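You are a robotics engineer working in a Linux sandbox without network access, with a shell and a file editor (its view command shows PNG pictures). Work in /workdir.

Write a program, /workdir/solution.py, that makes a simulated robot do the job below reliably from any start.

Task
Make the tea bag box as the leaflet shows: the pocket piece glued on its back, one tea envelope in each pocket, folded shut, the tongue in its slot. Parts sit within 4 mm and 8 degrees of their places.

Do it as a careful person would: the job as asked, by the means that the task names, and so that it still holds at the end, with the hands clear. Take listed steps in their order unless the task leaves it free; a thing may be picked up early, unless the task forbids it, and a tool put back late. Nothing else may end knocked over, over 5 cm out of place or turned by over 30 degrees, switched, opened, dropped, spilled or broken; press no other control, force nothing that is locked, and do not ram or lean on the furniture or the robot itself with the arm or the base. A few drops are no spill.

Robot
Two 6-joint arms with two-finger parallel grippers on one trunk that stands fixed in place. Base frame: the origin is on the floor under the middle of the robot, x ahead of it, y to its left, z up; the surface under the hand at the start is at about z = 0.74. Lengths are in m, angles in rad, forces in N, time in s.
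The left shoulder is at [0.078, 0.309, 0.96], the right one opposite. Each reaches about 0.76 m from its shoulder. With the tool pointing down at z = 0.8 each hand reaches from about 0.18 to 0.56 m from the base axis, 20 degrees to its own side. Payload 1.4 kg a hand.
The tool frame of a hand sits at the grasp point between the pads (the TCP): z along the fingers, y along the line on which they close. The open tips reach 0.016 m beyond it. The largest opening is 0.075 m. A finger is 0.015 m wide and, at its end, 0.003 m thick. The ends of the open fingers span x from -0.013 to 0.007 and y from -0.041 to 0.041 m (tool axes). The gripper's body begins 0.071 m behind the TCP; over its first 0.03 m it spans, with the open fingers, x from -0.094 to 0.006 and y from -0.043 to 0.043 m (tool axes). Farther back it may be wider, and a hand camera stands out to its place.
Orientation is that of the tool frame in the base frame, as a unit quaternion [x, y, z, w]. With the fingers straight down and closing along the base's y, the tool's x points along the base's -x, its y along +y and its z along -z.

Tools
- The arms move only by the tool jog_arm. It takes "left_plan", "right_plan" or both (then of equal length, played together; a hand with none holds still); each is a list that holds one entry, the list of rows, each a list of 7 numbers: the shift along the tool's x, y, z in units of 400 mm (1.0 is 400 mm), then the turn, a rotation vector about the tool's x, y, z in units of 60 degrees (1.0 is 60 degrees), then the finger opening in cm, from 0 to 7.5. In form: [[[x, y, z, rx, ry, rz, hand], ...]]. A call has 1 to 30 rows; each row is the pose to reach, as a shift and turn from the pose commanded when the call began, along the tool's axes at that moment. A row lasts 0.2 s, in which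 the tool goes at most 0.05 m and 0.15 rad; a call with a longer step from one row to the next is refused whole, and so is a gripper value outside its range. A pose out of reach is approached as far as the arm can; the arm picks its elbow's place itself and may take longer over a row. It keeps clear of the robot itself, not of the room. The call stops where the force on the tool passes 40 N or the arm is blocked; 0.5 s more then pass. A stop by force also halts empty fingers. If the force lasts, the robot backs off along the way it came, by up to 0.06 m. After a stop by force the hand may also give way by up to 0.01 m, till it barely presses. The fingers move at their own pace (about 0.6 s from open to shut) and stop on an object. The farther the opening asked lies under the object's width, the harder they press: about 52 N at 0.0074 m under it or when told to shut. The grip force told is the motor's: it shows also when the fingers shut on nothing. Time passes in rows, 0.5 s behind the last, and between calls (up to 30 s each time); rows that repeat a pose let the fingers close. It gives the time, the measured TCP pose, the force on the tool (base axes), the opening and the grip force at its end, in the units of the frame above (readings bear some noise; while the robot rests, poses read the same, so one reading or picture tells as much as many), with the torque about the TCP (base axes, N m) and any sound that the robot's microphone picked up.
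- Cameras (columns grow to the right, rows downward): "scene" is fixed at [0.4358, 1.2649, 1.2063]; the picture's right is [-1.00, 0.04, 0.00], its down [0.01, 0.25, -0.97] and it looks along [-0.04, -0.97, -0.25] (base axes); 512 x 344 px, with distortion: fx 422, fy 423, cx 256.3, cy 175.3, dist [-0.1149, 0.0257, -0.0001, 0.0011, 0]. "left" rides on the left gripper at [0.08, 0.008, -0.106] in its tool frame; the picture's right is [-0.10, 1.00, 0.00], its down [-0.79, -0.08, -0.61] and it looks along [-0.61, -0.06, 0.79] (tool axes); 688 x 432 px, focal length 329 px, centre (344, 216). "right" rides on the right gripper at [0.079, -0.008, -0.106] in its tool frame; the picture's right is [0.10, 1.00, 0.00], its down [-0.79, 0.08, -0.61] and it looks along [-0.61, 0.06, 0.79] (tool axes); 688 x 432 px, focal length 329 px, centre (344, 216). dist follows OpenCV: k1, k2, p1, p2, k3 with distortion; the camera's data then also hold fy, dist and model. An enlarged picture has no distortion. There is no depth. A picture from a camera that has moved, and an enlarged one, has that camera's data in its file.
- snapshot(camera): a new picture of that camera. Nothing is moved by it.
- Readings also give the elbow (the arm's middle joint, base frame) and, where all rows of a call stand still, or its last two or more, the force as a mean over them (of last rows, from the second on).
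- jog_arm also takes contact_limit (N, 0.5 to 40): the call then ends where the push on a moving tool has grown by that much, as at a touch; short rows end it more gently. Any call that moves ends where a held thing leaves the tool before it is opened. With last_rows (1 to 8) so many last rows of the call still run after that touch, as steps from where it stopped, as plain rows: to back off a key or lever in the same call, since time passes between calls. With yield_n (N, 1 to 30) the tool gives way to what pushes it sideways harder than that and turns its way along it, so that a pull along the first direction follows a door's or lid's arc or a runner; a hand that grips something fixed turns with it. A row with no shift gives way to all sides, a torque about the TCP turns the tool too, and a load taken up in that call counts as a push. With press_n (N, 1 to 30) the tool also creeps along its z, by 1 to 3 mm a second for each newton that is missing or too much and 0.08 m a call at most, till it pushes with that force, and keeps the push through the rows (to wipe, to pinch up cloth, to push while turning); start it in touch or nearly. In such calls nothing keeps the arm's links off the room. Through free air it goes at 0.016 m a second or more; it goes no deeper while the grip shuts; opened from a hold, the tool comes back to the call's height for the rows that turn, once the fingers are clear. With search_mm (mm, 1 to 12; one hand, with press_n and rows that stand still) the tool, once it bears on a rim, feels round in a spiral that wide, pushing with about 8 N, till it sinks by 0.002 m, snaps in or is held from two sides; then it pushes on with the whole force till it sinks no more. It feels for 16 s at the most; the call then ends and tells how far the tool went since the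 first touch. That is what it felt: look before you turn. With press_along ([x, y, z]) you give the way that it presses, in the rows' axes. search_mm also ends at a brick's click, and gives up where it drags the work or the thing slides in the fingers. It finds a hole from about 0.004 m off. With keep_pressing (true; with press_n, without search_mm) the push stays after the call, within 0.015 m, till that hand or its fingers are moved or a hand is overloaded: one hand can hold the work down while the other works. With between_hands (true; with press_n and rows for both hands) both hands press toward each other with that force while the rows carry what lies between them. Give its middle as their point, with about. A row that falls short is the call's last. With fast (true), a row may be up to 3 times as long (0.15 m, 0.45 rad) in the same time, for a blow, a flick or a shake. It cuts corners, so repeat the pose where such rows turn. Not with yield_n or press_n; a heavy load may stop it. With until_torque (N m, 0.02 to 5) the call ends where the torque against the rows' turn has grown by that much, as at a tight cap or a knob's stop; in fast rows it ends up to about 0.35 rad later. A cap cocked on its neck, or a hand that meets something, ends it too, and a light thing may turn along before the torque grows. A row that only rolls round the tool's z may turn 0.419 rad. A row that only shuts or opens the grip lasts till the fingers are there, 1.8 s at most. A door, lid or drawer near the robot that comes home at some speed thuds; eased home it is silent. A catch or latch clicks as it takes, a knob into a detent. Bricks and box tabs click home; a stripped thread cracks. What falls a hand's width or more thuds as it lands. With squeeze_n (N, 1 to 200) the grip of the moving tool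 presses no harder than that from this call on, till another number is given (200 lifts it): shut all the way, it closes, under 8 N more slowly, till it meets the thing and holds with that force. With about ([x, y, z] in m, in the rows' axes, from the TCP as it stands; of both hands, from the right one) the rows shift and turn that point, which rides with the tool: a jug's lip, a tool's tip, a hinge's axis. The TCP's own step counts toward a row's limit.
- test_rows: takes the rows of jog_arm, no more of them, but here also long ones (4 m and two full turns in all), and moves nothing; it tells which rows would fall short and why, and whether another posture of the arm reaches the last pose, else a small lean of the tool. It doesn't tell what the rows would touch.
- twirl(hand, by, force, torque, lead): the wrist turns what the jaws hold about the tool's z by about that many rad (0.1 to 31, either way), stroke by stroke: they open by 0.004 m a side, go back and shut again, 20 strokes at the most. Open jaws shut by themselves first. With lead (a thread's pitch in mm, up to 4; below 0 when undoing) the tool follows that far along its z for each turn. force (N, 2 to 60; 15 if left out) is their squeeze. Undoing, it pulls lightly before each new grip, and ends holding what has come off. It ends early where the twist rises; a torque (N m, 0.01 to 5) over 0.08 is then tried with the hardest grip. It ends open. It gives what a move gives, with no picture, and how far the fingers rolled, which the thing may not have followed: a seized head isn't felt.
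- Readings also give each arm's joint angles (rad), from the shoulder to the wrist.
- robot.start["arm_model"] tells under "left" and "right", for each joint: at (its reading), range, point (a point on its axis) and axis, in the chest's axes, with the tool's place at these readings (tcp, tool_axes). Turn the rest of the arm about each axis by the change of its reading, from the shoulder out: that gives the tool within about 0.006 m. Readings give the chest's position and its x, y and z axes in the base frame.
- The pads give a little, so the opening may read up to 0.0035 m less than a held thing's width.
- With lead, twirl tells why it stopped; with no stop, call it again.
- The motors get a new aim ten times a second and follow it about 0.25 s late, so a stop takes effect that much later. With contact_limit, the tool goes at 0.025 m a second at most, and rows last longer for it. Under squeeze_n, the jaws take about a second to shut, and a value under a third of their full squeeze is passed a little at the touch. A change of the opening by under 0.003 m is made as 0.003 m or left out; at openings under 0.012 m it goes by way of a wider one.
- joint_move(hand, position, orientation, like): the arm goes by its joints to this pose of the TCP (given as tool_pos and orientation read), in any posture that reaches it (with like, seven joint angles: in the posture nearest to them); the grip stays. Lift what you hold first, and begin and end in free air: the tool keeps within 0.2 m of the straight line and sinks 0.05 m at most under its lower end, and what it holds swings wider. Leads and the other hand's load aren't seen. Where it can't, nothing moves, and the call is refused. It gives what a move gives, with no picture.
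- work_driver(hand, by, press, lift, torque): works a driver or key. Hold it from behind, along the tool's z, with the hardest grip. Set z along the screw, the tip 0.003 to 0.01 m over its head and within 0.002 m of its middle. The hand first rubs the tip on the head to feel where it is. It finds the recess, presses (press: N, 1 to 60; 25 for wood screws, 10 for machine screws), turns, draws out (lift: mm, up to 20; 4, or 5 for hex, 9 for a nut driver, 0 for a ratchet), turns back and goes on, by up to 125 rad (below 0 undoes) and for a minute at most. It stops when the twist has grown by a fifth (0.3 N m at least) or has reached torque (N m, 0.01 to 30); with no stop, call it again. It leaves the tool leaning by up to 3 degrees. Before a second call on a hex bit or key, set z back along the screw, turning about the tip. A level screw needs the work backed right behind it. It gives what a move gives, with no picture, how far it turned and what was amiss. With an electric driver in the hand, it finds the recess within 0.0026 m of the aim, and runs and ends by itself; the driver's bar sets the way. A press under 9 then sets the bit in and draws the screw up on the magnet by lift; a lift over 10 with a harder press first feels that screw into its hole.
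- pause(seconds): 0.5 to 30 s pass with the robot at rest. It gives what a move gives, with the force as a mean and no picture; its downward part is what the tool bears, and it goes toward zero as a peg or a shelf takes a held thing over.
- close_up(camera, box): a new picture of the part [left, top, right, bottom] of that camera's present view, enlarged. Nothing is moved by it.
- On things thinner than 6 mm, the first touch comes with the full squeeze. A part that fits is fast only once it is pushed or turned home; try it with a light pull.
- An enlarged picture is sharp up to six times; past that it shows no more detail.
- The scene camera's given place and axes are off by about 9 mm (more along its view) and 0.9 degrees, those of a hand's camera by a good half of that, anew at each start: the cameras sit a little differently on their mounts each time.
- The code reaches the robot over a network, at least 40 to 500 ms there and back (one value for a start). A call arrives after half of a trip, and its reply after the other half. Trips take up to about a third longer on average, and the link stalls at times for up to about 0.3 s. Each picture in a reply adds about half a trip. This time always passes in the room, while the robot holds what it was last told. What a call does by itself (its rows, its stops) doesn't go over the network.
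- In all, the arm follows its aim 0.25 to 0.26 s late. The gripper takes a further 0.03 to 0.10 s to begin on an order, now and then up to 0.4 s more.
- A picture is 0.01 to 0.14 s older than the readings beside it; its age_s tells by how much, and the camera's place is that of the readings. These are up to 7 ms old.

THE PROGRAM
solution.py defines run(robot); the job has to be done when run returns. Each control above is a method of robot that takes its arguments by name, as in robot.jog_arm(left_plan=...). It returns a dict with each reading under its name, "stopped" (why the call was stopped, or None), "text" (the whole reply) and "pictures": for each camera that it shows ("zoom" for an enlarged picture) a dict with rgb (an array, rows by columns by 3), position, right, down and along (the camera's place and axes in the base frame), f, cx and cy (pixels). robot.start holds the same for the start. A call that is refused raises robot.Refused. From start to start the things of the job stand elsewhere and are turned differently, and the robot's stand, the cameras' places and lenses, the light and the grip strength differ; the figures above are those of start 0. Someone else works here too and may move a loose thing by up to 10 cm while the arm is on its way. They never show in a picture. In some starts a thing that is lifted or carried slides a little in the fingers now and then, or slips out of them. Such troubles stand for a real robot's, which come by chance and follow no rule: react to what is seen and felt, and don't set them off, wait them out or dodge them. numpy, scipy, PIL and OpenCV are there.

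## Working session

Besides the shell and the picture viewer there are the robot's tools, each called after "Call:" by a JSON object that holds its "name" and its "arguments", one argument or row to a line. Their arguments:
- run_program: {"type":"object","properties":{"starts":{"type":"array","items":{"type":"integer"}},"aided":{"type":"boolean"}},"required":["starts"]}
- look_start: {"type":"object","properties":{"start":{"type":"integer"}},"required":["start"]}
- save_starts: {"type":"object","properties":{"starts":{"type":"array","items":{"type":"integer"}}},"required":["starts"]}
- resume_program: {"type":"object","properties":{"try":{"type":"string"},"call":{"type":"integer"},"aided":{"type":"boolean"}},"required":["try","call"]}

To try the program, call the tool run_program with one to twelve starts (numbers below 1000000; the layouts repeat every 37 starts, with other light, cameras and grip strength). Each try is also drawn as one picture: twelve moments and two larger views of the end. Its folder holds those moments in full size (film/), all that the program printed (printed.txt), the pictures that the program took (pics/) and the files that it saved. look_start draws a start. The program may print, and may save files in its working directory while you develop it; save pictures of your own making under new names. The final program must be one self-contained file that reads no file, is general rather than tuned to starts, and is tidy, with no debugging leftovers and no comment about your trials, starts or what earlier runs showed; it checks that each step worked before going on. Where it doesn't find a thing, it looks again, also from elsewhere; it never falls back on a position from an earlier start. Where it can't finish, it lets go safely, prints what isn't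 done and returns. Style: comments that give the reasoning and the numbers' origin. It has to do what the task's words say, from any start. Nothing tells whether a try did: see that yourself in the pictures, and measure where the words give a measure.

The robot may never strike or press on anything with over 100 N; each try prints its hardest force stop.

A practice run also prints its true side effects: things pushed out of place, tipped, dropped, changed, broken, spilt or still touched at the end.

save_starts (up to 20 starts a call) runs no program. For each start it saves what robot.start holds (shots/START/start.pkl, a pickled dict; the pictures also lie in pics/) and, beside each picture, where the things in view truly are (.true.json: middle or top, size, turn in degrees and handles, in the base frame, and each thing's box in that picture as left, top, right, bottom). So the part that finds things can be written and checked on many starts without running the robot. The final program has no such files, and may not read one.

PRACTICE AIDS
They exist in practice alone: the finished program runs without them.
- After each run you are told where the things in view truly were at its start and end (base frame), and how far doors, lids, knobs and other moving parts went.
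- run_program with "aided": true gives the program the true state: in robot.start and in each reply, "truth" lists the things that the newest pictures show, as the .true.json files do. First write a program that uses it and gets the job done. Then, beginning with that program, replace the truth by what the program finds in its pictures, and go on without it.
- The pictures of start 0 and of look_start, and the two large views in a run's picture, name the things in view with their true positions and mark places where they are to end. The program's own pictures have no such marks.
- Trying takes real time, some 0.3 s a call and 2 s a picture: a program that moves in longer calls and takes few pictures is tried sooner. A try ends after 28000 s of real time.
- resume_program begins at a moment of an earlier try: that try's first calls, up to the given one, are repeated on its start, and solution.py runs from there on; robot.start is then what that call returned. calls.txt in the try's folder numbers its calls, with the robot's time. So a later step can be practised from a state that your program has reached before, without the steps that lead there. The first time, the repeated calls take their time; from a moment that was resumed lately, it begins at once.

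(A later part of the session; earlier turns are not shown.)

Call:
{"name": "run_program", "arguments": {
  "starts": [9,16,11,14,15,17,18,19],
  "aided": true
}}

```text
start 9: the program ran to its end; ended at 1360 s after 1233 calls; force stops 0; side effects: none; picture: runs/097_start9/film.png
truly, at the start (base frame, m): tea bag box middle [0.388, -0.107, 0.741], turned -68.0 degrees; pleated pocket piece middle [0.327, 0.202, 0.792], turned -71.0 degrees; tea envelope middle [0.475, -0.322, 0.782], turned -82.0 degrees; tea envelope middle [0.296, -0.346, 0.782], turned -82.0 degrees; tea envelope middle [0.386, -0.334, 0.782], turned -82.0 degrees; glue board middle [0.381, 0.22, 0.765], turned -71.0 degrees; sachet board middle [0.386, -0.334, 0.753], turned -82.0 degrees; craft glue middle [0.462, 0.247, 0.814], turned -71.0 degrees; tea bag box front middle [0.268, -0.155, 0.741], turned to 0.0 degrees (shut 90.0, open 0.0); tea bag box bottom middle [0.327, -0.131, 0.741], turned to 0.0 degrees (shut 90.0, open 0.0); tea bag box top middle [0.449, -0.082, 0.741], turned to 0.0 degrees (shut 90.0, open 0.0); tea bag box flap middle [0.481, -0.069, 0.741], turned to 0.0 degrees (shut 90.0, open 0.0); linen tray middle [0.575, 0.465, 0.76], turned -90.0 degrees; tea towel middle [0.576, 0.467, 0.761], its own corners [[0.457, 0.538, 0.747], [0.457, 0.382, 0.759], [0.693, 0.396, 0.747], [0.693, 0.537, 0.747]], 32% lying open; tea bag box tongue middle [0.499, -0.062, 0.741], turned to 0.0 degrees (shut 90.0, open 0.0)
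truly, at the end (base frame, m): tea bag box middle [0.368, -0.055, 0.741], turned -162.0 degrees; pleated pocket piece middle [0.367, -0.055, 0.759], turned -162.0 degrees; tea envelope middle [0.366, -0.046, 0.745], turned -162.0 degrees; tea envelope middle [0.364, -0.047, 0.763], turned -162.0 degrees; sachet board middle [0.386, -0.334, 0.753], turned -82.0 degrees; craft glue middle [0.463, 0.247, 0.814], turned -70.0 degrees; glue board middle [0.381, 0.22, 0.765], turned -71.0 degrees; tea bag box flap middle [0.377, -0.084, 0.781], turned to 86.5 degrees (shut 90.0, open 0.0); tea bag box top middle [0.382, -0.098, 0.761], turned to 92.1 degrees (shut 90.0, open 0.0); tea towel middle [0.576, 0.467, 0.761], its own corners [[0.457, 0.538, 0.747], [0.457, 0.382, 0.759], [0.693, 0.396, 0.747], [0.693, 0.537, 0.747]], 32% lying open; tea bag box tongue middle [0.372, -0.07, 0.777], turned to 99.6 degrees (shut 90.0, open 0.0); linen tray middle [0.575, 0.465, 0.76], turned -90.0 degrees; tea bag box front middle [0.367, -0.054, 0.778], turned to 90.1 degrees (shut 90.0, open 0.0)
truly, parts that move: tea bag box front turns from 90 (shut) to 0 (open) degrees: 0 at the start, 0 to 92.1 on the way, 90.1 at the end; tea bag box bottom turns from 90 (shut) to 0 (open) degrees: 0 at the start, 0 to 90.9 on the way, 90.7 at the end; tea bag box top turns from 90 (shut) to 0 (open) degrees: 0 at the start, 0 to 92.2 on the way, 92.1 at the end; tea bag box flap turns from 90 (shut) to 0 (open) degrees: 0 at the start, -0.8 to 89 on the way, 86.5 at the end; tea bag box tongue turns from 90 (shut) to 0 (open) degrees: 0 at the start, 0 to 170.4 on the way, 99.6 at the end
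The box is made.

start 16: the program ran to its end; ended at 1249 s after 1112 calls; force stops 0; side effects: none; picture: runs/097_start16/film.png
truly, at the start (base frame, m): tea bag box middle [0.474, -0.082, 0.741], turned 53.0 degrees; pleated pocket piece middle [0.413, 0.212, 0.792], turned -66.0 degrees; tea envelope middle [0.583, -0.325, 0.782], turned -83.0 degrees; tea envelope middle [0.405, -0.346, 0.782], turned -83.0 degrees; tea envelope middle [0.494, -0.335, 0.782], turned -83.0 degrees; craft glue middle [0.543, 0.271, 0.814], turned -66.0 degrees; glue board middle [0.466, 0.236, 0.765], turned -66.0 degrees; sachet board middle [0.494, -0.335, 0.753], turned -83.0 degrees; tea towel middle [0.676, 0.467, 0.761], its own corners [[0.557, 0.538, 0.747], [0.557, 0.382, 0.759], [0.793, 0.396, 0.747], [0.793, 0.537, 0.747]], 32% lying open; linen tray middle [0.675, 0.465, 0.76], turned -90.0 degrees
truly, at the end (base frame, m): tea bag box middle [0.401, -0.064, 0.741], turned -164.0 degrees; pleated pocket piece middle [0.401, -0.064, 0.759], turned -164.0 degrees; tea envelope middle [0.399, -0.055, 0.745], turned -164.0 degrees; tea envelope middle [0.401, -0.054, 0.754], turned -164.0 degrees; tea envelope middle [0.397, -0.055, 0.763], turned -164.0 degrees; sachet board middle [0.494, -0.335, 0.753], turned -83.0 degrees; craft glue middle [0.542, 0.271, 0.814], turned -66.0 degrees; glue board middle [0.466, 0.236, 0.765], turned -66.0 degrees; tea bag box flap middle [0.41, -0.095, 0.78], turned to 94.8 degrees (shut 90.0, open 0.0); tea bag box top middle [0.414, -0.109, 0.761], turned to 87.6 degrees (shut 90.0, open 0.0); tea bag box tongue middle [0.406, -0.081, 0.775], turned to 88.0 degrees (shut 90.0, open 0.0);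 tea bag box front middle [0.401, -0.063, 0.778], turned to 90.2 degrees (shut 90.0, open 0.0); tea bag box bottom middle [0.389, -0.02, 0.76], turned to 90.5 degrees (shut 90.0, open 0.0)
truly, parts that move: tea bag box tongue turns from 90 (shut) to 0 (open) degrees: 0 at the start, 0 to 170.8 on the way, 88 at the end; tea bag box flap turns from 90 (shut) to 0 (open) degrees: 0 at the start, -1.3 to 94.8 on the way, 94.8 at the end; tea bag box top turns from 90 (shut) to 0 (open) degrees: 0 at the start, 0 to 92.3 on the way, 87.6 at the end; tea bag box front turns from 90 (shut) to 0 (open) degrees: 0 at the start, -0.1 to 92.8 on the way, 90.2 at the end; tea bag box bottom turns from 90 (shut) to 0 (open) degrees: 0 at the start, 0 to 90.6 on the way, 90.5 at the end
The box is made.

start 11: the program ran to its end; ended at 1235 s after 963 calls; force stops 0; side effects: none; picture: runs/097_start11/film.png
truly, at the start (base frame, m): tea bag box middle [0.373, -0.029, 0.741], turned 175.0 degrees; pleated pocket piece middle [0.268, 0.234, 0.792], turned -83.0 degrees; tea envelope middle [0.41, -0.284, 0.782], turned -98.0 degrees; tea envelope middle [0.32, -0.271, 0.782], turned -98.0 degrees; sachet board middle [0.32, -0.271, 0.753], turned -98.0 degrees; tea bag box bottom middle [0.379, 0.035, 0.741], turned to 0.0 degrees (shut 90.0, open 0.0); tea bag box front middle [0.384, 0.099, 0.741], turned to 0.0 degrees (shut 90.0, open 0.0); tea bag box tongue middle [0.363, -0.149, 0.741], turned to 0.0 degrees (shut 90.0, open 0.0); craft glue middle [0.41, 0.252, 0.814], turned -83.0 degrees; tea bag box top middle [0.368, -0.095, 0.741], turned to 0.0 degrees (shut 90.0, open 0.0); tea bag box flap middle [0.365, -0.13, 0.741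], turned to 0.0 degrees (shut 90.0, open 0.0); glue board middle [0.325, 0.241, 0.765], turned -83.0 degrees; leaflet middle [0.676, -0.115, 0.873], turned -82.0 degrees
truly, at the end (base frame, m): tea bag box middle [0.338, -0.016, 0.741], turned -168.0 degrees; pleated pocket piece middle [0.338, -0.015, 0.759], turned -168.0 degrees; tea envelope middle [0.337, -0.006, 0.763], turned -168.0 degrees; craft glue middle [0.409, 0.253, 0.814], turned -83.0 degrees; sachet board middle [0.32, -0.271, 0.753], turned -98.0 degrees; glue board middle [0.325, 0.241, 0.765], turned -83.0 degrees; tea towel middle [0.526, 0.517, 0.761], its own corners [[0.407, 0.588, 0.747], [0.407, 0.432, 0.759], [0.643, 0.446, 0.747], [0.643, 0.587, 0.747]], 32% lying open; linen tray middle [0.525, 0.515, 0.76], turned -90.0 degrees; tea bag box top middle [0.348, -0.06, 0.761], turned to 91.7 degrees (shut 90.0, open 0.0); tea bag box flap middle [0.345, -0.045, 0.78], turned to 90.5 degrees (shut 90.0, open 0.0); tea bag box tongue middle [0.342, -0.031, 0.775], turned to 92.4 degrees (shut 90.0, open 0.0); tea bag box bottom middle [0.329, 0.029, 0.76], turned to 89.4 degrees (shut 90.0, open 0.0); tea bag box front middle [0.338, -0.014, 0.778], turned to 91.3 degrees (shut 90.0, open 0.0)
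truly, parts that move: tea bag box bottom turns from 90 (shut) to 0 (open) degrees: 0 at the start, 0 to 90 on the way, 89.4 at the end; tea bag box front turns from 90 (shut) to 0 (open) degrees: 0 at the start, 0 to 93.5 on the way, 91.3 at the end; tea bag box tongue turns from 90 (shut) to 0 (open) degrees: 0 at the start, 0 to 170.5 on the way, 92.4 at the end; tea bag box top turns from 90 (shut) to 0 (open) degrees: 0 at the start, 0 to 93.3 on the way, 91.7 at the end; tea bag box flap turns from 90 (shut) to 0 (open) degrees: 0 at the start, -1.8 to 90.6 on the way, 90.5 at the end
The box is made.

start 14: the program ran to its end; ended at 1622 s after 1213 calls; force stops 0; side effects: none; picture: runs/097_start14/film.png
truly, at the start (base frame, m): tea bag box middle [0.471, 0.041, 0.741], turned -138.0 degrees; pleated pocket piece middle [0.401, 0.325, 0.792], turned -95.0 degrees; tea envelope middle [0.529, -0.182, 0.782], turned -87.0 degrees; tea envelope middle [0.35, -0.191, 0.782], turned -87.0 degrees; tea envelope middle [0.44, -0.186, 0.782], turned -87.0 degrees; tea bag box front middle [0.386, 0.137, 0.741], turned to 0.0 degrees (shut 90.0, open 0.0); tea bag box bottom middle [0.428, 0.089, 0.741], turned to 0.0 degrees (shut 90.0, open 0.0); tea bag box top middle [0.514, -0.009, 0.741], turned to 0.0 degrees (shut 90.0, open 0.0); tea bag box flap middle [0.537, -0.035, 0.741], turned to 0.0 degrees (shut 90.0, open 0.0); glue board middle [0.458, 0.32, 0.765], turned -95.0 degrees; craft glue middle [0.543, 0.312, 0.814], turned -95.0 degrees; tea bag box tongue middle [0.55, -0.049, 0.741], turned to 0.0 degrees (shut 90.0, open 0.0); sachet board middle [0.44, -0.186, 0.753], turned -87.0 degrees
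truly, at the end (base frame, m): tea bag box middle [0.293, 0.096, 0.741], turned 179.0 degrees; pleated pocket piece middle [0.295, 0.094, 0.759], turned 179.0 degrees; tea envelope middle [0.296, 0.052, 0.749], turned 179.0 degrees; tea envelope middle [0.295, 0.103, 0.763], turned 179.0 degrees; tea bag box front middle [0.296, 0.215, 0.78], turned to 0.5 degrees (shut 90.0, open 0.0); glue board middle [0.458, 0.32, 0.765], turned -95.0 degrees; tea bag box bottom middle [0.295, 0.159, 0.75], turned to 27.8 degrees (shut 90.0, open 0.0); craft glue middle [0.542, 0.312, 0.814], turned -95.0 degrees; sachet board middle [0.44, -0.186, 0.753], turned -87.0 degrees; tea bag box top middle [0.292, 0.03, 0.743], turned to 7.0 degrees (shut 90.0, open 0.0); tea bag box tongue middle [0.291, -0.023, 0.75], turned to -0.0 degrees (shut 90.0, open 0.0)
truly, parts that move: tea bag box front turns from 90 (shut) to 0 (open) degrees: 0 at the start, 0 to 6.7 on the way, 0.5 at the end; tea bag box bottom turns from 90 (shut) to 0 (open) degrees: 0 at the start, 0 to 57.7 on the way, 27.8 at the end; tea bag box top turns from 90 (shut) to 0 (open) degrees: 0 at the start, 0 to 25.3 on the way, 7 at the end; tea bag box flap turns from 90 (shut) to 0 (open) degrees: 0 at the start, 0 to 7.3 on the way, 0.9 at the end; tea bag box tongue turns from 90 (shut) to 0 (open) degrees: 0 at the start, 0 to 0 on the way, -0 at the end
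Trying to slide the envelopes home: the yellow envelope has not slid home.
Trying to slide the envelopes home: the yellow envelope has not slid home.
Trying to slide the envelopes home: the yellow envelope has not slid home.
Trying to slide the envelopes home: the yellow envelope has not slid home.
Trying to slide the envelopes home: the yellow envelope has not slid home.
Not done: slide the envelopes home; fold the box shut.

start 15: the program ran to its end; ended at 1391 s after 1302 calls; force stops 0; side effects: none; picture: runs/097_start15/film.png
truly, at the start (base frame, m): tea bag box middle [0.495, 0.071, 0.741], turned -112.0 degrees; pleated pocket piece middle [0.389, 0.332, 0.792], turned -89.0 degrees; tea envelope middle [0.566, -0.199, 0.782], turned -92.0 degrees; tea envelope middle [0.386, -0.191, 0.782], turned -92.0 degrees; tea envelope middle [0.476, -0.195, 0.782], turned -92.0 degrees; craft glue middle [0.532, 0.333, 0.814], turned -89.0 degrees; glue board middle [0.447, 0.332, 0.765], turned -89.0 degrees; tea bag box front middle [0.376, 0.119, 0.741], turned to 0.0 degrees (shut 90.0, open 0.0); sachet board middle [0.476, -0.195, 0.753], turned -92.0 degrees
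truly, at the end (base frame, m): tea bag box middle [0.35, 0.076, 0.741], turned -4.0 degrees; pleated pocket piece middle [0.349, 0.078, 0.759], turned -4.0 degrees; tea envelope middle [0.351, 0.069, 0.745], turned -4.0 degrees; tea envelope middle [0.35, 0.069, 0.754], turned -4.0 degrees; tea envelope middle [0.348, 0.069, 0.763], turned -4.0 degrees; tea bag box front middle [0.346, 0.02, 0.814], turned to 51.7 degrees (shut 90.0, open 0.0); tea bag box tongue middle [0.355, 0.159, 0.792], turned to 91.6 degrees (shut 90.0, open 0.0); tea bag box flap middle [0.355, 0.16, 0.777], turned to 43.3 degrees (shut 90.0, open 0.0); tea bag box top middle [0.354, 0.139, 0.752], turned to 32.5 degrees (shut 90.0, open 0.0); tea bag box bottom middle [0.346, 0.019, 0.756], turned to 53.8 degrees (shut 90.0, open 0.0); sachet board middle [0.476, -0.195, 0.753], turned -92.0 degrees; glue board middle [0.447, 0.332, 0.765], turned -89.0 degrees; craft glue middle [0.531, 0.334, 0.814], turned -89.0 degrees
truly, parts that move: tea bag box front turns from 90 (shut) to 0 (open) degrees: 0 at the start, -0.1 to 87.8 on the way, 51.7 at the end; tea bag box bottom turns from 90 (shut) to 0 (open) degrees: 0 at the start, 0 to 93.6 on the way, 53.8 at the end; tea bag box top turns from 90 (shut) to 0 (open) degrees: 0 at the start, 0 to 66.6 on the way, 32.5 at the end; tea bag box flap turns from 90 (shut) to 0 (open) degrees: 0 at the start, -1.3 to 80 on the way, 43.3 at the end; tea bag box tongue turns from 90 (shut) to 0 (open) degrees: 0 at the start, 0 to 168.3 on the way, 91.6 at the end
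Trying to fold the box shut: the tongue has not caught in its slot.
Trying to fold the box shut: the box is not to be seen.

start 17: the program ran to its end; ended at 1601 s after 1375 calls; force stops 0; side effects: none; picture: runs/097_start17/film.png
truly, at the start (base frame, m): tea bag box middle [0.406, 0.016, 0.741], turned 3.0 degrees; pleated pocket piece middle [0.347, 0.267, 0.792], turned -91.0 degrees; tea envelope middle [0.516, -0.241, 0.782], turned -88.0 degrees; tea envelope middle [0.336, -0.246, 0.782], turned -88.0 degrees; tea envelope middle [0.426, -0.244, 0.782], turned -88.0 degrees; tea bag box top middle [0.403, 0.082, 0.741], turned to 0.0 degrees (shut 90.0, open 0.0); tea bag box flap middle [0.402, 0.117, 0.741], turned to 0.0 degrees (shut 90.0, open 0.0); tea bag box tongue middle [0.401, 0.136, 0.741], turned to 0.0 degrees (shut 90.0, open 0.0); sachet board middle [0.426, -0.244, 0.753], turned -88.0 degrees; tea bag box bottom middle [0.409, -0.049, 0.741], turned to 0.0 degrees (shut 90.0, open 0.0); craft glue middle [0.49, 0.265, 0.814], turned -91.0 degrees; tea bag box front middle [0.412, -0.112, 0.741], turned to 0.0 degrees (shut 90.0, open 0.0); glue board middle [0.405, 0.266, 0.765], turned -91.0 degrees
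truly, at the end (base frame, m): tea bag box middle [0.393, 0.014, 0.741], turned -158.0 degrees; pleated pocket piece middle [0.393, 0.015, 0.759], turned -158.0 degrees; tea envelope middle [0.389, 0.023, 0.745], turned -158.0 degrees; tea envelope middle [0.388, 0.023, 0.763], turned -158.0 degrees; craft glue middle [0.49, 0.265, 0.814], turned -91.0 degrees; glue board middle [0.405, 0.266, 0.765], turned -91.0 degrees; sachet board middle [0.426, -0.244, 0.753], turned -88.0 degrees; tea bag box bottom middle [0.375, 0.057, 0.76], turned to 90.9 degrees (shut 90.0, open 0.0); tea bag box front middle [0.392, 0.015, 0.778], turned to 89.8 degrees (shut 90.0, open 0.0); tea bag box flap middle [0.405, -0.016, 0.78], turned to 93.9 degrees (shut 90.0, open 0.0); tea bag box top middle [0.41, -0.029, 0.761], turned to 88.4 degrees (shut 90.0, open 0.0)
truly, parts that move: tea bag box top turns from 90 (shut) to 0 (open) degrees: 0 at the start, 0 to 92 on the way, 88.4 at the end; tea bag box flap turns from 90 (shut) to 0 (open) degrees: 0 at the start, -1.9 to 93.9 on the way, 93.9 at the end; tea bag box tongue turns from 90 (shut) to 0 (open) degrees: 0 at the start, 0 to 166.9 on the way, 87.1 at the end; tea bag box bottom turns from 90 (shut) to 0 (open) degrees: 0 at the start, 0 to 91 on the way, 90.9 at the end; tea bag box front turns from 90 (shut) to 0 (open) degrees: 0 at the start, 0 to 90.8 on the way, 89.8 at the end
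Trying to set the pocket piece on the back: the piece is not to be made out from the side.
Trying to set the pocket piece on the back: the glue has dried.
The box is made.

start 18: the program ran to its end; ended at 285 s after 196 calls; force stops 0; side effects: none; picture: runs/097_start18/film.png
truly, at the start (base frame, m): tea bag box middle [0.357, 0.061, 0.741], turned 107.0 degrees; pleated pocket piece middle [0.279, 0.31, 0.792], turned -74.0 degrees; tea envelope middle [0.41, -0.249, 0.782], turned -99.0 degrees; tea envelope middle [0.233, -0.22, 0.782], turned -99.0 degrees; tea envelope middle [0.322, -0.235, 0.782], turned -99.0 degrees; sachet board middle [0.322, -0.235, 0.753], turned -99.0 degrees; tea bag box top middle [0.294, 0.042, 0.741], turned to 0.0 degrees (shut 90.0, open 0.0); tea bag box flap middle [0.261, 0.032, 0.741], turned to 0.0 degrees (shut 90.0, open 0.0); tea bag box tongue middle [0.242, 0.026, 0.741], turned to 0.0 degrees (shut 90.0, open 0.0); tea bag box bottom middle [0.419, 0.08, 0.741], turned to 0.0 degrees (shut 90.0, open 0.0); tea bag box front middle [0.48, 0.099, 0.741], turned to 0.0 degrees (shut 90.0, open 0.0); craft glue middle [0.417, 0.349, 0.814], turned -74.0 degrees; glue board middle [0.335, 0.326, 0.765], turned -74.0 degrees; leaflet middle [0.664, -0.002, 0.873], turned -98.0 degrees
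truly, at the end (base frame, m): tea bag box middle [0.357, 0.061, 0.741], turned 107.0 degrees; pleated pocket piece middle [0.279, 0.31, 0.792], turned -74.0 degrees; tea envelope middle [0.41, -0.249, 0.782], turned -99.0 degrees; tea envelope middle [0.233, -0.22, 0.782], turned -99.0 degrees; tea envelope middle [0.322, -0.235, 0.782], turned -99.0 degrees; craft glue middle [0.417, 0.349, 0.814], turned -74.0 degrees; glue board middle [0.335, 0.326, 0.765], turned -74.0 degrees; sachet board middle [0.322, -0.235, 0.753], turned -99.0 degrees; tea towel middle [0.526, 0.567, 0.761], its own corners [[0.407, 0.638, 0.747], [0.407, 0.482, 0.759], [0.643, 0.496, 0.747], [0.643, 0.637, 0.747]], 32% lying open; linen tray middle [0.525, 0.565, 0.76], turned -90.0 degrees; tea bag box bottom middle [0.419, 0.08, 0.741], turned to 0.0 degrees (shut 90.0, open 0.0); tea bag box top middle [0.294, 0.042, 0.741], turned to 0.0 degrees (shut 90.0, open 0.0); tea bag box flap middle [0.261, 0.032, 0.741], turned to 0.0 degrees (shut 90.0, open 0.0); tea bag box front middle [0.48, 0.099, 0.741], turned to 0.0 degrees (shut 90.0, open 0.0); tea bag box tongue middle [0.242, 0.026, 0.741], turned to 0.0 degrees (shut 90.0, open 0.0)
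truly, parts that move: tea bag box top turns from 90 (shut) to 0 (open) degrees: 0 at the start, 0 to 0 on the way, 0 at the end; tea bag box flap turns from 90 (shut) to 0 (open) degrees: 0 at the start, 0 to 0 on the way, 0 at the end; tea bag box tongue turns from 90 (shut) to 0 (open) degrees: 0 at the start, 0 to 0 on the way, 0 at the end; tea bag box bottom turns from 90 (shut) to 0 (open) degrees: 0 at the start, 0 to 0 on the way, 0 at the end; tea bag box front turns from 90 (shut) to 0 (open) degrees: 0 at the start, 0 to 0 on the way, 0 at the end
Trying to lay the pocket piece ready: the left hand was stopped on its way.
Trying to lay the pocket piece ready: the left hand was stopped on its way.
Trying to lay the pocket piece ready: the left hand was stopped on its way.
Trying to lay the pocket piece ready: the left hand was stopped on its way.
Trying to lay the pocket piece ready: the left hand was stopped on its way.
Not done: lay the pocket piece ready; spread the glue; set the pocket piece on the back; put the green envelope in; put the yellow envelope in; put the purple envelope in; slide the envelopes home; fold the box shut.

start 19: the program ran to its end; ended at 1443 s after 996 calls; force stops 0; side effects: none; picture: runs/097_start19/film.png
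truly, at the start (base frame, m): tea bag box middle [0.316, 0.14, 0.741], turned 118.0 degrees; pleated pocket piece middle [0.288, 0.36, 0.792], turned -82.0 degrees; tea envelope middle [0.413, -0.099, 0.782], turned -78.0 degrees; tea envelope middle [0.237, -0.136, 0.782], turned -78.0 degrees; tea envelope middle [0.325, -0.117, 0.782], turned -78.0 degrees; sachet board middle [0.325, -0.117, 0.753], turned -78.0 degrees; tea bag box bottom middle [0.373, 0.17, 0.741], turned to 0.0 degrees (shut 90.0, open 0.0); tea bag box front middle [0.429, 0.2, 0.741], turned to 0.0 degrees (shut 90.0, open 0.0); craft glue middle [0.429, 0.378, 0.814], turned -82.0 degrees; tea bag box top middle [0.258, 0.109, 0.741], turned to 0.0 degrees (shut 90.0, open 0.0); tea bag box flap middle [0.227, 0.092, 0.741], turned to 0.0 degrees (shut 90.0, open 0.0); glue board middle [0.345, 0.367, 0.765], turned -82.0 degrees; leaflet middle [0.664, 0.116, 0.873], turned -91.0 degrees
truly, at the end (base frame, m): tea bag box middle [0.306, 0.15, 0.741], turned 3.0 degrees; pleated pocket piece middle [0.306, 0.15, 0.759], turned 3.0 degrees; tea envelope middle [0.309, 0.141, 0.763], turned 3.0 degrees; craft glue middle [0.429, 0.378, 0.814], turned -77.0 degrees; glue board middle [0.345, 0.367, 0.765], turned -82.0 degrees; tea bag box flap middle [0.304, 0.18, 0.78], turned to 89.7 degrees (shut 90.0, open 0.0); tea bag box top middle [0.303, 0.195, 0.761], turned to 91.6 degrees (shut 90.0, open 0.0); tea bag box tongue middle [0.305, 0.165, 0.776], turned to 83.1 degrees (shut 90.0, open 0.0); tea bag box front middle [0.306, 0.149, 0.778], turned to 90.5 degrees (shut 90.0, open 0.0); tea bag box bottom middle [0.308, 0.104, 0.76], turned to 90.3 degrees (shut 90.0, open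 0.0); sachet board middle [0.325, -0.117, 0.753], turned -78.0 degrees; linen tray middle [0.525, 0.665, 0.76], turned -90.0 degrees
truly, parts that move: tea bag box bottom turns from 90 (shut) to 0 (open) degrees: 0 at the start, 0 to 90.5 on the way, 90.3 at the end; tea bag box front turns from 90 (shut) to 0 (open) degrees: 0 at the start, 0 to 90.5 on the way, 90.5 at the end; tea bag box top turns from 90 (shut) to 0 (open) degrees: 0 at the start, 0 to 92.5 on the way, 91.6 at the end; tea bag box flap turns from 90 (shut) to 0 (open) degrees: 0 at the start, -0.8 to 89.7 on the way, 89.7 at the end; tea bag box tongue turns from 90 (shut) to 0 (open) degrees: 0 at the start, 0 to 170.4 on the way, 83.1 at the end
The box is made.
```

```bash
cd /workdir && ./s 097 220
```

```text
== 097_start11
#336 t460 PIECE OFFSET aimed [0.05 0.77 6.97] camera end 0.1077 dropped ([0.  0.8 0.2] mm, [ 0.  -0.1 -0.1] deg)
#936 t1197    !! ['heard: click']
#949 t1209   shut 0.0 0.8273 1 box=[339. -17. 741.]/-168.0/0 front=91.3 bottom=89.4 tongue=92.4 flap=90.6 top=91.7
#954 t1217   shut 0.0 0.8364 1 box=[338. -16. 741.]/-168.0/0 flap=90.5 tongue=92.4 front=91.3 top=91.7 bottom=89.4
#963 t1234 end cpu 78.4802
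#954 t1217 DONE fold the box shut box=[338. -16. 741.]/-168.
== 097_start14
#364 t454 PIECE OFFSET aimed [ 0.03 -0.87 7.72] camera end 0.1168 dropped ([-2.1 -0.9 -0.3] mm, [0.  0.8 0.3] deg)
#982 t1257 TROUBLE slide the envelopes home the yellow envelope has not slid home box=[327.  77. 741.]/-170.0/0 piece=[329.  76. 759.]/-170.0/0 envelope=[329.  85. 745.]/-170.0/0 envelope=[338.  35. 749.]/-169.0/2 envelo
#1054 t1361 TROUBLE slide the envelopes home the yellow envelope has not slid home box=[301.  91. 741.]/-177.0/0 piece=[302.  89. 759.]/-177.0/0 envelope=[304.  99. 745.]/-177.0/0 envelope=[307.  47. 749.]/-177.0/2 envel
#1099 t1440 TROUBLE slide the envelopes home the yellow envelope has not slid home box=[294.  95. 741.]/179.0/0 piece=[295.  94. 759.]/179.0/0 envelope=[298. 103. 745.]/179.0/0 envelope=[297.  51. 749.]/179.0/2 envelope=
#1149 t1522 TROUBLE slide the envelopes home the yellow envelope has not slid home box=[287.  98. 741.]/180.0/0 piece=[288.  96. 759.]/180.0/0 envelope=[291. 105. 745.]/180.0/0 envelope=[290.  54. 749.]/180.0/2 envelope=
#1207 t1611 TROUBLE slide the envelopes home the yellow envelope has not slid home box=[293.  96. 741.]/179.0/0 piece=[295.  94. 759.]/179.0/0 envelope=[297. 103. 745.]/179.0/0 envelope=[296.  52. 749.]/179.0/2 envelope=
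#1213 t1621 end cpu 134.0603
#937 t1181 DONE put the purple envelope in box=[327.  74. 74
== 097_start15
#359 t427 PIECE OFFSET aimed [-0.24 -0.84 6.99] camera end 0.1051 dropped ([-1.5 -0.8 -0.3] mm, [-0.   0.3 -0.1] deg)
#1256 t1330 TROUBLE fold the box shut the tongue has not caught in its slot box=[351.  77. 741.]/-4.0/0 piece=[350.  78. 759.]/-4.0/0 envelope=[352.  69. 745.]/-4.0/0 envelope=[351.  69. 754.]/-4.0/0 envelope=[349.  69. 
#1259 t1334    !! ['left hand out of reach, approached as far as the arm can: row 4 (row 4: the arm would meet the other arm; short by 0.005 m and 0.0 rad)']
#1302 t1391 TROUBLE fold the box shut the box is not to be seen box=[350.  76. 741.]/-4.0/0 piece=[349.  78. 759.]/-4.0/0 envelope=[351.  69. 745.]/-4.0/0 envelope=[350.  69. 754.]/-4.0/0 envelope=[348.  69. 763.]/-4.0/0
#1302 t1391 end cpu 80.0774
#779 t920 DONE slide the envelopes home box=[352.  75. 741.]
== 097_start16
#446 t518 PIECE OFFSET aimed [0.1 0.05 6.37] camera end -0.1047 dropped ([0.2 0.1 0.3] mm, [-0.   0.3 -0.2] deg)
#1088 t1217    !! ['heard: click']
#1101 t1228   shut 0.0 0.8468 1 box=[402. -64. 741.]/-164.0/0 bottom=90.5 front=90.2 flap=94.8 tongue=88.0 top=87.6
#1105 t1235   shut 0.0 0.8288 1 box=[401. -64. 741.]/-164.0/0 flap=94.8 tongue=88.0 front=90.2 top=87.6 bottom=90.5
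#1112 t1249 end cpu 63.8395
#1105 t1235 DONE fold the box shut box=[401. -64. 741.]/-164
== 097_start17
#336 t427 TROUBLE set the pocket piece on the back the piece is not to be made out from the side box=[406.  16. 741.]/3.0/0 piece=[404.  14. 764.]/2.0/3 envelope=[ 516. -241.  782.]/-88.0/90 envelope=[ 336. -246.  782.]/
#499 t600 TROUBLE set the pocket piece on the back the glue has dried box=[406.  16. 741.]/3.0/0 piece=[406.  16. 766.]/3.0/0 envelope=[ 516. -241.  782.]/-88.0/90 envelope=[ 336. -246.  782.]/-88.0/90 envelope=[ 426. -2
#720 t844 PIECE OFFSET aimed [ 0.2 -0.54 6.77] camera end -0.0894 dropped ([ 0.1 -0.5  0. ] mm, [0.  0.1 0. ] deg)
#1352 t1569    !! ['heard: click']
#1364 t1579   shut 0.0 0.8393 1 box=[394.  10. 741.]/-159.0/0 bottom=90.9 front=89.8 tongue=87.1 flap=93.9 top=88.4
#1368 t1586   shut 0.0 0.787 1 box=[393.  14. 741.]/-158.0/0 flap=93.9 tongue=87.1 front=89.8 top=88.4 bottom=90.9
#1375 t1601 end cpu 77.2143
#1368 t1586 DONE fold the box shut box=[393.  14. 741.]/-158
== 097_start18
#118 t194    !! ["left hand out of reach, approached as far as the arm can: row 5 (row 5: the arm would meet the robot's body; short by 0.006 m and 0.0 rad)"]
#119 t195    !! ["left hand out of reach, approached as far as the arm can: row 1 (row 1: the arm would meet the robot's body; short by 0.014 m and 0.0 rad)"]
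#119 t195 TROUBLE lay the pocket piece ready the left hand was stopped on its way box=[357.  61. 741.]/107.0/0 piece=[279. 310. 792.]/-74.0/90 envelope=[ 410. -249.  782.]/-99.0/90 envelope=[ 233. -220.  782.]/-99.0/90 e
#135 t214    !! ["left hand out of reach, approached as far as the arm can: row 4 (row 4: the arm would meet the robot's body; short by 0.008 m and 0.017 rad)"]
#136 t215    !! ["left hand out of reach, approached as far as the arm can: row 1 (row 1: the arm would meet the robot's body; short by 0.004 m and 0.0 rad)"]
#136 t215 TROUBLE lay the pocket piece ready the left hand was stopped on its way box=[357.  61. 741.]/107.0/0 piece=[279. 310. 792.]/-74.0/90 envelope=[ 410. -249.  782.]/-99.0/90 envelope=[ 233. -220.  782.]/-99.0/90 e
#152 t235    !! ["left hand out of reach, approached as far as the arm can: row 4 (row 4: the arm would meet the robot's body; short by 0.01 m and 0.017 rad)"]
#153 t235    !! ["left hand out of reach, approached as far as the arm can: row 1 (row 1: the arm would meet the robot's body; short by 0.013 m and 0.0 rad)"]
#153 t235 TROUBLE lay the pocket piece ready the left hand was stopped on its way box=[357.  61. 741.]/107.0/0 piece=[279. 310. 792.]/-74.0/90 envelope=[ 410. -249.  782.]/-99.0/90 envelope=[ 233. -220.  782.]/-99.0/90 e
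#169 t255    !! ["left hand out of reach, approached as far as the arm can: row 4 (row 4: the arm would meet the robot's body; short by 0.009 m and 0.017 rad)"]
#171 t256    !! ["left hand out of reach, approached as far as the arm can: row 1 (row 1: the arm would meet the robot's body; short by 0.008 m and 0.0 rad)"]
#172 t257    !! ["left hand out of reach, approached as far as the arm can: row 1 (row 1: the arm would meet the robot's body; short by 0.016 m and 0.0 rad)"]
#172 t257 TROUBLE lay the pocket piece ready the left hand was stopped on its way box=[357.  61. 741.]/107.0/0 piece=[279. 310. 792.]/-74.0/90 envelope=[ 410. -249.  782.]/-99.0/90 envelope=[ 233. -220.  782.]/-99.0/90 e
#187 t275    !! ["left hand out of reach, approached as far as the arm can: row 4 (row 4: the arm would meet the robot's body; short by 0.012 m and 0.035 rad)"]
#188 t276    !! ["left hand out of reach, approached as far as the arm can: row 1 (row 1: the arm would meet the robot's body; short by 0.003 m and 0.0 rad)"]
#188 t276 TROUBLE lay the pocket piece ready the left hand was stopped on its way box=[357.  61. 741.]/107.0/0 piece=[279. 310. 792.]/-74.0/90 envelope=[ 410. -249.  782.]/-99.0/90 envelope=[ 233. -220.  782.]/-99.0/90 e
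#196 t285 end cpu 32.3231
#116 t190 DONE find the things box=[357.  61. 741.]/107.0/0 
== 097_start19
#363 t541 PIECE OFFSET aimed [ 0.21 -0.24 7.25] camera end -0.0909 dropped ([-0.  -0.2 -0.3] mm, [-0.   0.6 -0. ] deg)
#979 t1412    !! ['heard: click']
#986 t1420   shut 0.0 0.8532 1 box=[305. 153. 741.]/4.0/0 bottom=90.3 front=90.5 tongue=83.1 flap=89.7 top=91.6
#989 t1426   shut 0.0 0.8302 1 box=[306. 150. 741.]/3.0/0 flap=89.7 tongue=83.1 front=90.5 top=91.6 bottom=90.3
#996 t1442 end cpu 76.9511
#989 t1426 DONE fold the box shut box=[306. 150. 741.]/3.0/0
== 097_start9
#439 t520 PIECE OFFSET aimed [0.09 0.8 7.7 ] camera end 0.1158 dropped ([0.4 0.8 0.2] mm, [-0.   0.1 -0.1] deg)
#1216 t1334    !! ['heard: click']
#1221 t1338   shut 0.0 0.8333 1 box=[369. -59. 741.]/-162.0/0 bottom=90.7 front=90.1 flap=86.5 tongue=99.6 top=92.2
#1224 t1343   shut 0.0 0.8333 1 box=[368. -55. 741.]/-162.0/0 flap=86.5 tongue=99.6 front=90.1 top=92.1 bottom=90.7
#1233 t1360 end cpu 72.2947
#1224 t1343 DONE fold the box shut box=[368. -55. 741.]/-162
```

```bash
cd /workdir && cat src/d_arm.py src/a_geom.py
```

```text
# ------------------------------------------------------------------------------------------------
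# The arms. The readings come from the motors, so the true pose is modelled: an offset in each joint,
# a shift and tilt of the arm's foot, a shift and turn of the camera on its mount, a shift of the hand.
# Bench.calibrate finds these numbers; all poses outside this class are true poses.
# ------------------------------------------------------------------------------------------------
class Trouble(Exception):
    """A step has not worked, or cannot be done as things stand."""


ERROR_SPREAD = np.r_[0.01, [0.04] * 5, [0.008] * 3, [0.015] * 2, [0.005] * 3, [0.008] * 3, 0.0015, 0.0015, 0.004]
# The joints give under the hand's weight, by so many rad for each metre of its lever (measured).
GIVE = np.array([0, 0.017, 0.014, 0.08, 0.09, 0])
FRICTION = 2.5      # N; in free air the upward force reads up to so much, from the joints' friction
# Balls (x, y, z, radius in mm, tool frame) that cover the hand's body, its motor and its camera.
HAND_BALLS = np.array([(x, y, -82, 27) for x in (-70, -44, -16) for y in (-26, 26)]
                      + [(-44, 0, z, 36) for z in (-115, -145, -175)]
                      + [(80, 0, -106, 25), (50, 0, -116, 14), (20, 0, -124, 14)]) * MM

FINGER_BALLS = np.array([(x, 0.8 * r, z, r) for x, z, r in (
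    (-3, 11, 4), (-3, -5, 8), (-22, -8, 8), (-5, -30, 12), (-42, -30, 12), (-5, -50, 14), (-75, -52, 14))]) * MM


class Arm:
    clicks = 0          # how many have been heard
    refused = False     # whether the robot cut the last move short to keep clear of itself

    def __init__(self, robot, hand):
        self.robot, self.hand, self.chain = robot, hand, Chain(robot.start, hand)
        self.error = np.zeros(len(ERROR_SPREAD))
        self.note(robot.start)
        picture = robot.start["pictures"][hand]
        axes = Rotation.from_matrix(np.transpose([picture["right"], picture["down"], picture["along"]])).as_matrix()
        self.given_mount = self.chain.forward(self.q).inv() @ Pose(picture["position"], axes)
        self.command = self.q           # the joint angles of the pose last commanded
        self.trim = np.zeros(6)         # what has to be commanded on top to arrive, in the joints
        self.goal = self.pose
        self.opening = 7.5 if self.width > 0.07 else 100 * self.width       # as commanded, cm
        self.load = np.zeros((0, 3))    # points of the held thing, in the tool's frame

    def note(self, reply):
        read = Pose(reply[self.hand + "_tool_pos"], Rotation.from_quat(reply[self.hand + "_orientation"]).as_matrix())
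        self.q = self.chain.inverse(read)[0]
        self.width, self.squeeze = reply[self.hand + "_width"], reply[self.hand + "_gripper_force"]
        self.force, self.time = np.array(reply[self.hand + "_force"]), reply["time"]

    def offsets(self, q, error):
        """True minus read joint angles."""
        tool, points, axes = self.chain.forward(q, True)
        lever = tool @ vec(-35, 0, -95) - points
        return error[:6] + GIVE * (lever[:, 0] * axes[:, 1] - lever[:, 1] * axes[:, 0])

    def foot(self, error):
        R = turn(np.r_[error[9:11], 0])
        return Pose(self.chain.base - R @ self.chain.base + error[6:9], R)

    def tool(self, q, error=None):
        error = self.error if error is None else error
        return self.foot(error) @ self.chain.forward(q + self.offsets(q, error)) @ Pose(error[17:])

    def mount(self, error=None):
        return self.given_mount.nudged((self.error if error is None else error)[11:17])

    def camera(self, q, error=None):
        return self.tool(q, error) @ self.mount(error)

    @property
    def pose(self):
        return self.tool(self.q)

    @property
    def gripping(self):
        return self.squeeze > 1.5 and self.width > 0.002

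    def joints_for(self, pose):
        """The readings at which the tool truly has this pose."""
        q, room = self.chain.inverse(self.foot(self.error).inv() @ pose @ Pose(-self.error[17:]))
        if room < -0.1 or self.room(pose) < -0.01:
            raise Trouble(f"the {self.hand} hand cannot reach {pose}")
        return q - self.offsets(q, self.error)

    def room(self, pose):
        """How far (rad) the pose is from the end of the arm's range, whichever way it is read."""
        q, room = self.chain.inverse(self.foot(self.error).inv() @ pose @ Pose(-self.error[17:]))
        q = q - self.error[:6]
        return min(room, np.min(q - self.chain.limits[:, 0]), np.min(self.chain.limits[:, 1] - q))

    def balls(self, q, opening=None):
        """Balls (x, y, z, radius) at these joint angles: those of the hand's body and the forearm,
        and those of the fingers and their load."""
        tool, points, _ = self.chain.forward(q + self.error[:6], True)
        tool, points = self.foot(self.error) @ tool @ Pose(self.error[17:]), self.foot(self.error) @ points
        half = (self.width if opening is None else opening) / 2
        fingers = np.r_[FINGER_BALLS + (0, half, 0, 0), (FINGER_BALLS + (0, half, 0, 0)) * (1, -1, 1, 1),
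                        np.c_[self.load, np.zeros(len(self.load))]]
        links = [(*points[4], 0.042), (*points[3], 0.045)] + [
            (*(points[3] + (points[2] - points[3]) * s), 0.036) for s in (0.25, 0.5, 0.75, 1)]
        return np.r_[np.c_[tool @ HAND_BALLS[:, :3], HAND_BALLS[:, 3]], links], np.c_[tool @ fingers[:, :3], fingers[:, 3]]

    def bulk(self):
        return np.concatenate(self.balls(self.q))

    def play(self, path, **options):
        """Command these joint angles, one a row. False if the call was stopped or fell short."""
        for first in range(0, len(path), 30):
            origin, part = self.chain.forward(self.command).inv(), path[first:first + 30]
            steps = [origin @ self.chain.forward(q) for q in part]
            rows = [[*map(float, step.p / 0.4), *map(float, rotvec(step.R) / np.radians(60)), float(self.opening)]
                    for step in steps]
            reply = self.robot.jog_arm(**{self.hand + "_plan": [rows]}, **options)
            self.note(reply)
            self.clicks += "heard: click" in reply["text"]
            self.refused = "out of reach" in reply["text"]
            if reply["stopped"] or self.refused:
                self.command, self.goal = self.q, self.pose
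                return False
            self.command = part[-1]
        return True

    def through(self, joints, step=0.03, **options):
        """Pass through these joint readings, in rows of at most step and 0.12 rad (the limit is 0.15)."""
        path, low, high = [self.command], self.chain.limits[:, 0] + 0.005, self.chain.limits[:, 1] - 0.005
        for q in joints:
            a, b = path[-1], np.clip(q + self.trim, low, high)
            poses = [self.chain.forward(a + (b - a) * s) for s in np.linspace(0, 1, 6)]
            moves = np.array([n.minus(p) for p, n in zip(poses, poses[1:])]) * 5
            rows = int(max(np.linalg.norm(moves[:, :3], axis=1).max() / step,
                           np.linalg.norm(moves[:, 3:], axis=1).max() / 0.12)) + 1
            path += [a + (b - a) * (i + 1) / rows for i in range(rows)]
        self.goal = self.tool(joints[-1])
        return self.play(path[1:], **options)

    def go(self, *poses, step=0.02, **options):
        """Straight lines from the last goal through these poses. False if the call was stopped."""
        joints, at = [], self.goal
        for pose in poses:
            d = pose.minus(at)
            count = int(max(np.linalg.norm(d[:3]) / step, np.linalg.norm(d[3:]) / 0.1) * 1.05) + 1
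            joints += [self.joints_for(at.nudged(d * (i + 1) / count)) for i in range(count)]
            at = pose
        done = self.through(joints, step * 1.5, **options)
        if done:
            self.goal = poses[-1]
        return done

    def settle(self, within=0.0005, tries=5):
        """The joints' friction leaves the tool off its goal: add what is missing to the command."""
        goal = self.goal
        for _ in range(tries):
            miss = goal.minus(self.pose)
            if np.linalg.norm(miss[:3]) < within and np.linalg.norm(miss[3:]) < within * 20:
                break
            self.trim = np.clip(self.trim + 0.8 * (self.joints_for(goal) - self.q), -0.025, 0.025)
            if not self.go(goal):
                break

    def alight(self, pose):
        """Come down to a pose from 10 mm above it, with every joint on the move. The friction then leaves the
        tool off by much the same each time, so that a few repeats bring it to within some tenths of a mm."""
        q = self.joints_for(pose)
        above = self.joints_for(pose.shifted(Z * 0.01)) - q
        above = np.where(above > -0.003, np.maximum(above, 0.015), np.minimum(above, -0.015))
        self.play([q + self.trim + above * s for s in (0.5, 1, 1, 0.75, 0.5, 0.25, 0, 0)])
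        self.rest()
        self.goal, self.trim = pose, np.clip(self.trim + 0.4 * (q - self.q), -0.025, 0.025)

    def creep(self, *poses, step=0.006):
        """Along straight lines in short calls, each of which makes up for the lag of the one before."""
        for pose in poses:
            start, d = self.goal, pose.minus(self.goal)
            count = int(max(np.linalg.norm(d[:3]) / step, np.linalg.norm(d[3:]) / (10 * step))) + 1
            for i in range(count):
                self.trim = np.clip(self.trim + 0.5 * (self.joints_for(self.goal) - self.q), -0.03, 0.03)
                if not self.go(start.nudged(d * (i + 1) / count), step=step / 2):
                    raise Trouble(f"the {self.hand} hand was stopped")

    def press(self, force, reach):
        """Step down until the tool pushes with this force; False if nothing is met within reach.
        The push lasts until the next move."""
        start = self.pose.p[2]
        while self.force[2] < force + FRICTION and start - self.pose.p[2] < reach and start - self.goal.p[2] < reach + 0.02:
            self.go(self.goal.shifted(Z * -0.0015))
        self.goal = Pose((*self.goal.p[:2], self.pose.p[2]), self.goal.R)
        return self.force[2] >= force + FRICTION

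    def fingers(self, cm, **options):
        """Set the opening and wait until the fingers have stopped."""
        self.opening = cm
        for _ in range(8):
            before = self.width
            self.play([self.command] * 2, **options)
            if abs(self.width - before) < 0.0003 if self.squeeze > 1.5 else abs(self.width - cm / 100) < 0.0012:
                break

    def rest(self):
        """The arm creeps on for a second or so after a move: wait until it stands."""
        for _ in range(6):
            before = self.q
            self.note(self.robot.pause(seconds=0.5))
            if np.abs(self.q - before).max() < 0.002:
                break

    def look(self):
        """A picture; it is older than its readings, so the arm has to be at rest."""
        self.rest()
        return View(self, self.robot.snapshot(camera=self.hand)["pictures"][self.hand])
"""Make the tea bag box as the leaflet shows.

Both arms are first calibrated on pictures of the flat blank, and the other things are found. The left
hand dabs glue on the back panel, puts the bottle back and sets the pocket piece on the glue, watched by
the right hand's camera. The right hand puts the green, the yellow and the purple envelope into the
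pockets. Then the bottom and the front are folded over, the tongue is creased, the top and the flap are
folded over, and the tongue is tucked into its slot.

All that is known of the things' places comes from the hands' cameras. Lengths are in m, except in vec()
and where mm are named; angles are in degrees, except those of the joints and of fits.
"""
import contextlib
import copy
import itertools

import cv2
import numpy as np
from scipy.ndimage import gaussian_filter1d, map_coordinates
from scipy.optimize import least_squares
from scipy.spatial.transform import Rotation

MM = 0.001
X, Y, Z = np.eye(3)


def vec(*mm):
    """A vector in metres from millimetres."""
    return np.array(mm, float) * MM


def unit(v):
    return np.asarray(v, float) / np.linalg.norm(v)


def turn(v):
    """The rotation matrix of a rotation vector (Rodrigues)."""
    return cv2.Rodrigues(np.asarray(v, float))[0]


def about(axis, degrees):
    return turn(unit(axis) * np.radians(degrees))


def rotvec(R):
    return Rotation.from_matrix(R).as_rotvec()


def wrap(degrees):
    return (degrees + 180.0) % 360.0 - 180.0


def heading(v):
    return np.degrees(np.arctan2(v[1], v[0]))


class Pose:
    """A rigid placement. pose @ pose chains them, pose @ points maps points."""

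    def __init__(self, p=(0, 0, 0), R=None):
        self.p = np.array(p, float)
        self.R = np.eye(3) if R is None else np.array(R, float)

    def __matmul__(self, other):
        if isinstance(other, Pose):
            return Pose(self.R @ other.p + self.p, self.R @ other.R)
        return np.asarray(other) @ self.R.T + self.p

    def inv(self):
        return Pose(-self.R.T @ self.p, self.R.T)

    def shifted(self, d):
        return Pose(self.p + d, self.R)

    def nudged(self, x):
        """Shifted by x[:3] and turned by x[3:] about its own origin, both in the outer axes."""
        return Pose(self.p + x[:3], turn(x[3:6]) @ self.R)

    def minus(self, other):
        return np.r_[self.p - other.p, rotvec(self.R @ other.R.T)]

    @property
    def yaw(self):
        return heading(self.R[:, 0])

    def __repr__(self):
        return f"({np.round(self.p / MM, 1)} mm, {np.round(np.degrees(rotvec(self.R)), 1)} deg)"


def pointing(yaw, pitch=0.0, roll=0.0):
    """Tool axes: fingers down and the camera behind them for one who faces along yaw; pitch
    swings the fingertips forward, roll swings them to the left."""
    return about(Z, yaw) @ about(Y, -pitch) @ about(X, roll) @ np.diag([-1.0, 1.0, -1.0])


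class Chain:
    """An arm's kinematics, from robot.start["arm_model"]. The third of its seven joints is fixed."""
    MOVING = [0, 1, 3, 4, 5, 6]

    def __init__(self, start, hand):
        model = start["arm_model"][hand]
        chest = Pose(start["chest position"], np.array(start["chest axes"]).T)
        self.at = np.array(model["at"])[self.MOVING]
        self.limits = np.array(model["range"])[self.MOVING]
        self.points = chest @ np.array(model["point"])[self.MOVING]
        self.axes = np.array([unit(chest.R @ model["axis"][j]) for j in self.MOVING])
        u, _, vt = np.linalg.svd(np.array(model["tool_axes"]).T)
        self.tool = chest @ Pose(model["tcp"], u @ vt)
        # With the elbow and the wrist's yaw at a right angle and all else at zero, the upper arm
        # stands up and the hand points ahead: the link lengths for the inverse are read off there.
        tool, points, axes = self.forward([0, 0, np.pi / 2, 0, np.pi / 2, 0], True)
        self.base = points[0]
        self.signs = np.sign([axes[0, 2], axes[4, 2], axes[5, 0]])
        wrist = np.array([points[4, 0], self.base[1], points[3, 2]])
        self.wrist_in_tool = tool.inv() @ wrist
        self.shoulder = np.array([points[1, 0] - self.base[0], points[1, 2]])
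        self.upper = points[2, 2] - points[1, 2]
        fore = points[3] - points[2]
        self.fore, self.fore_bend = np.hypot(fore[0], fore[2]), np.arctan2(fore[2], fore[0])
        self.hand = wrist[0] - points[3, 0]

    def forward(self, q, with_joints=False):
        link, points, axes = Pose(), [], []
        for point, axis, angle in zip(self.points, self.axes, np.asarray(q) - self.at):
            points.append(link @ point)
            axes.append(link.R @ axis)
            R = turn(axis * angle)
            link = link @ Pose(point - R @ point, R)
        tool = link @ self.tool
        return (tool, np.array(points), np.array(axes)) if with_joints else tool

    def inverse(self, pose):
        """Joint angles (elbow up) and the least room that is left to a joint's limit or to the
        stretched arm, in rad; below zero the pose is out of reach."""
        wrist = pose @ self.wrist_in_tool - self.base
        swing = np.arctan2(wrist[1], wrist[0])
        R = turn(Z * -swing) @ pose.R
        dip, yaw = np.arctan2(-R[2, 2], R[0, 2]), np.arcsin(np.clip(R[1, 2], -1, 1))
        rest = (turn(Y * dip) @ turn(Z * yaw)).T @ R
        roll = np.arctan2(rest[2, 1], rest[1, 1])
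        ahead = np.hypot(wrist[0], wrist[1]) - self.hand * np.cos(dip) - self.shoulder[0]
        up = wrist[2] + self.base[2] + self.hand * np.sin(dip) - self.shoulder[1]
        cos = (ahead ** 2 + up ** 2 - self.upper ** 2 - self.fore ** 2) / (2 * self.upper * self.fore)
        bend = np.arccos(np.clip(cos, -1, 1))
        lean = np.arctan2(ahead, up) - np.arctan2(self.fore * np.sin(bend), self.upper + self.fore * np.cos(bend))
        elbow = bend + self.fore_bend
        q = np.array([swing * self.signs[0], lean, elbow, dip + np.pi / 2 - lean - elbow,
                      np.pi / 2 + yaw * self.signs[1], roll * self.signs[2]])
        stretch = bend - 0.25 if cos < 1 else -0.25 - (cos - 1) * 3
        return q, min(np.min(q - self.limits[:, 0]), np.min(self.limits[:, 1] - q), stretch)
```

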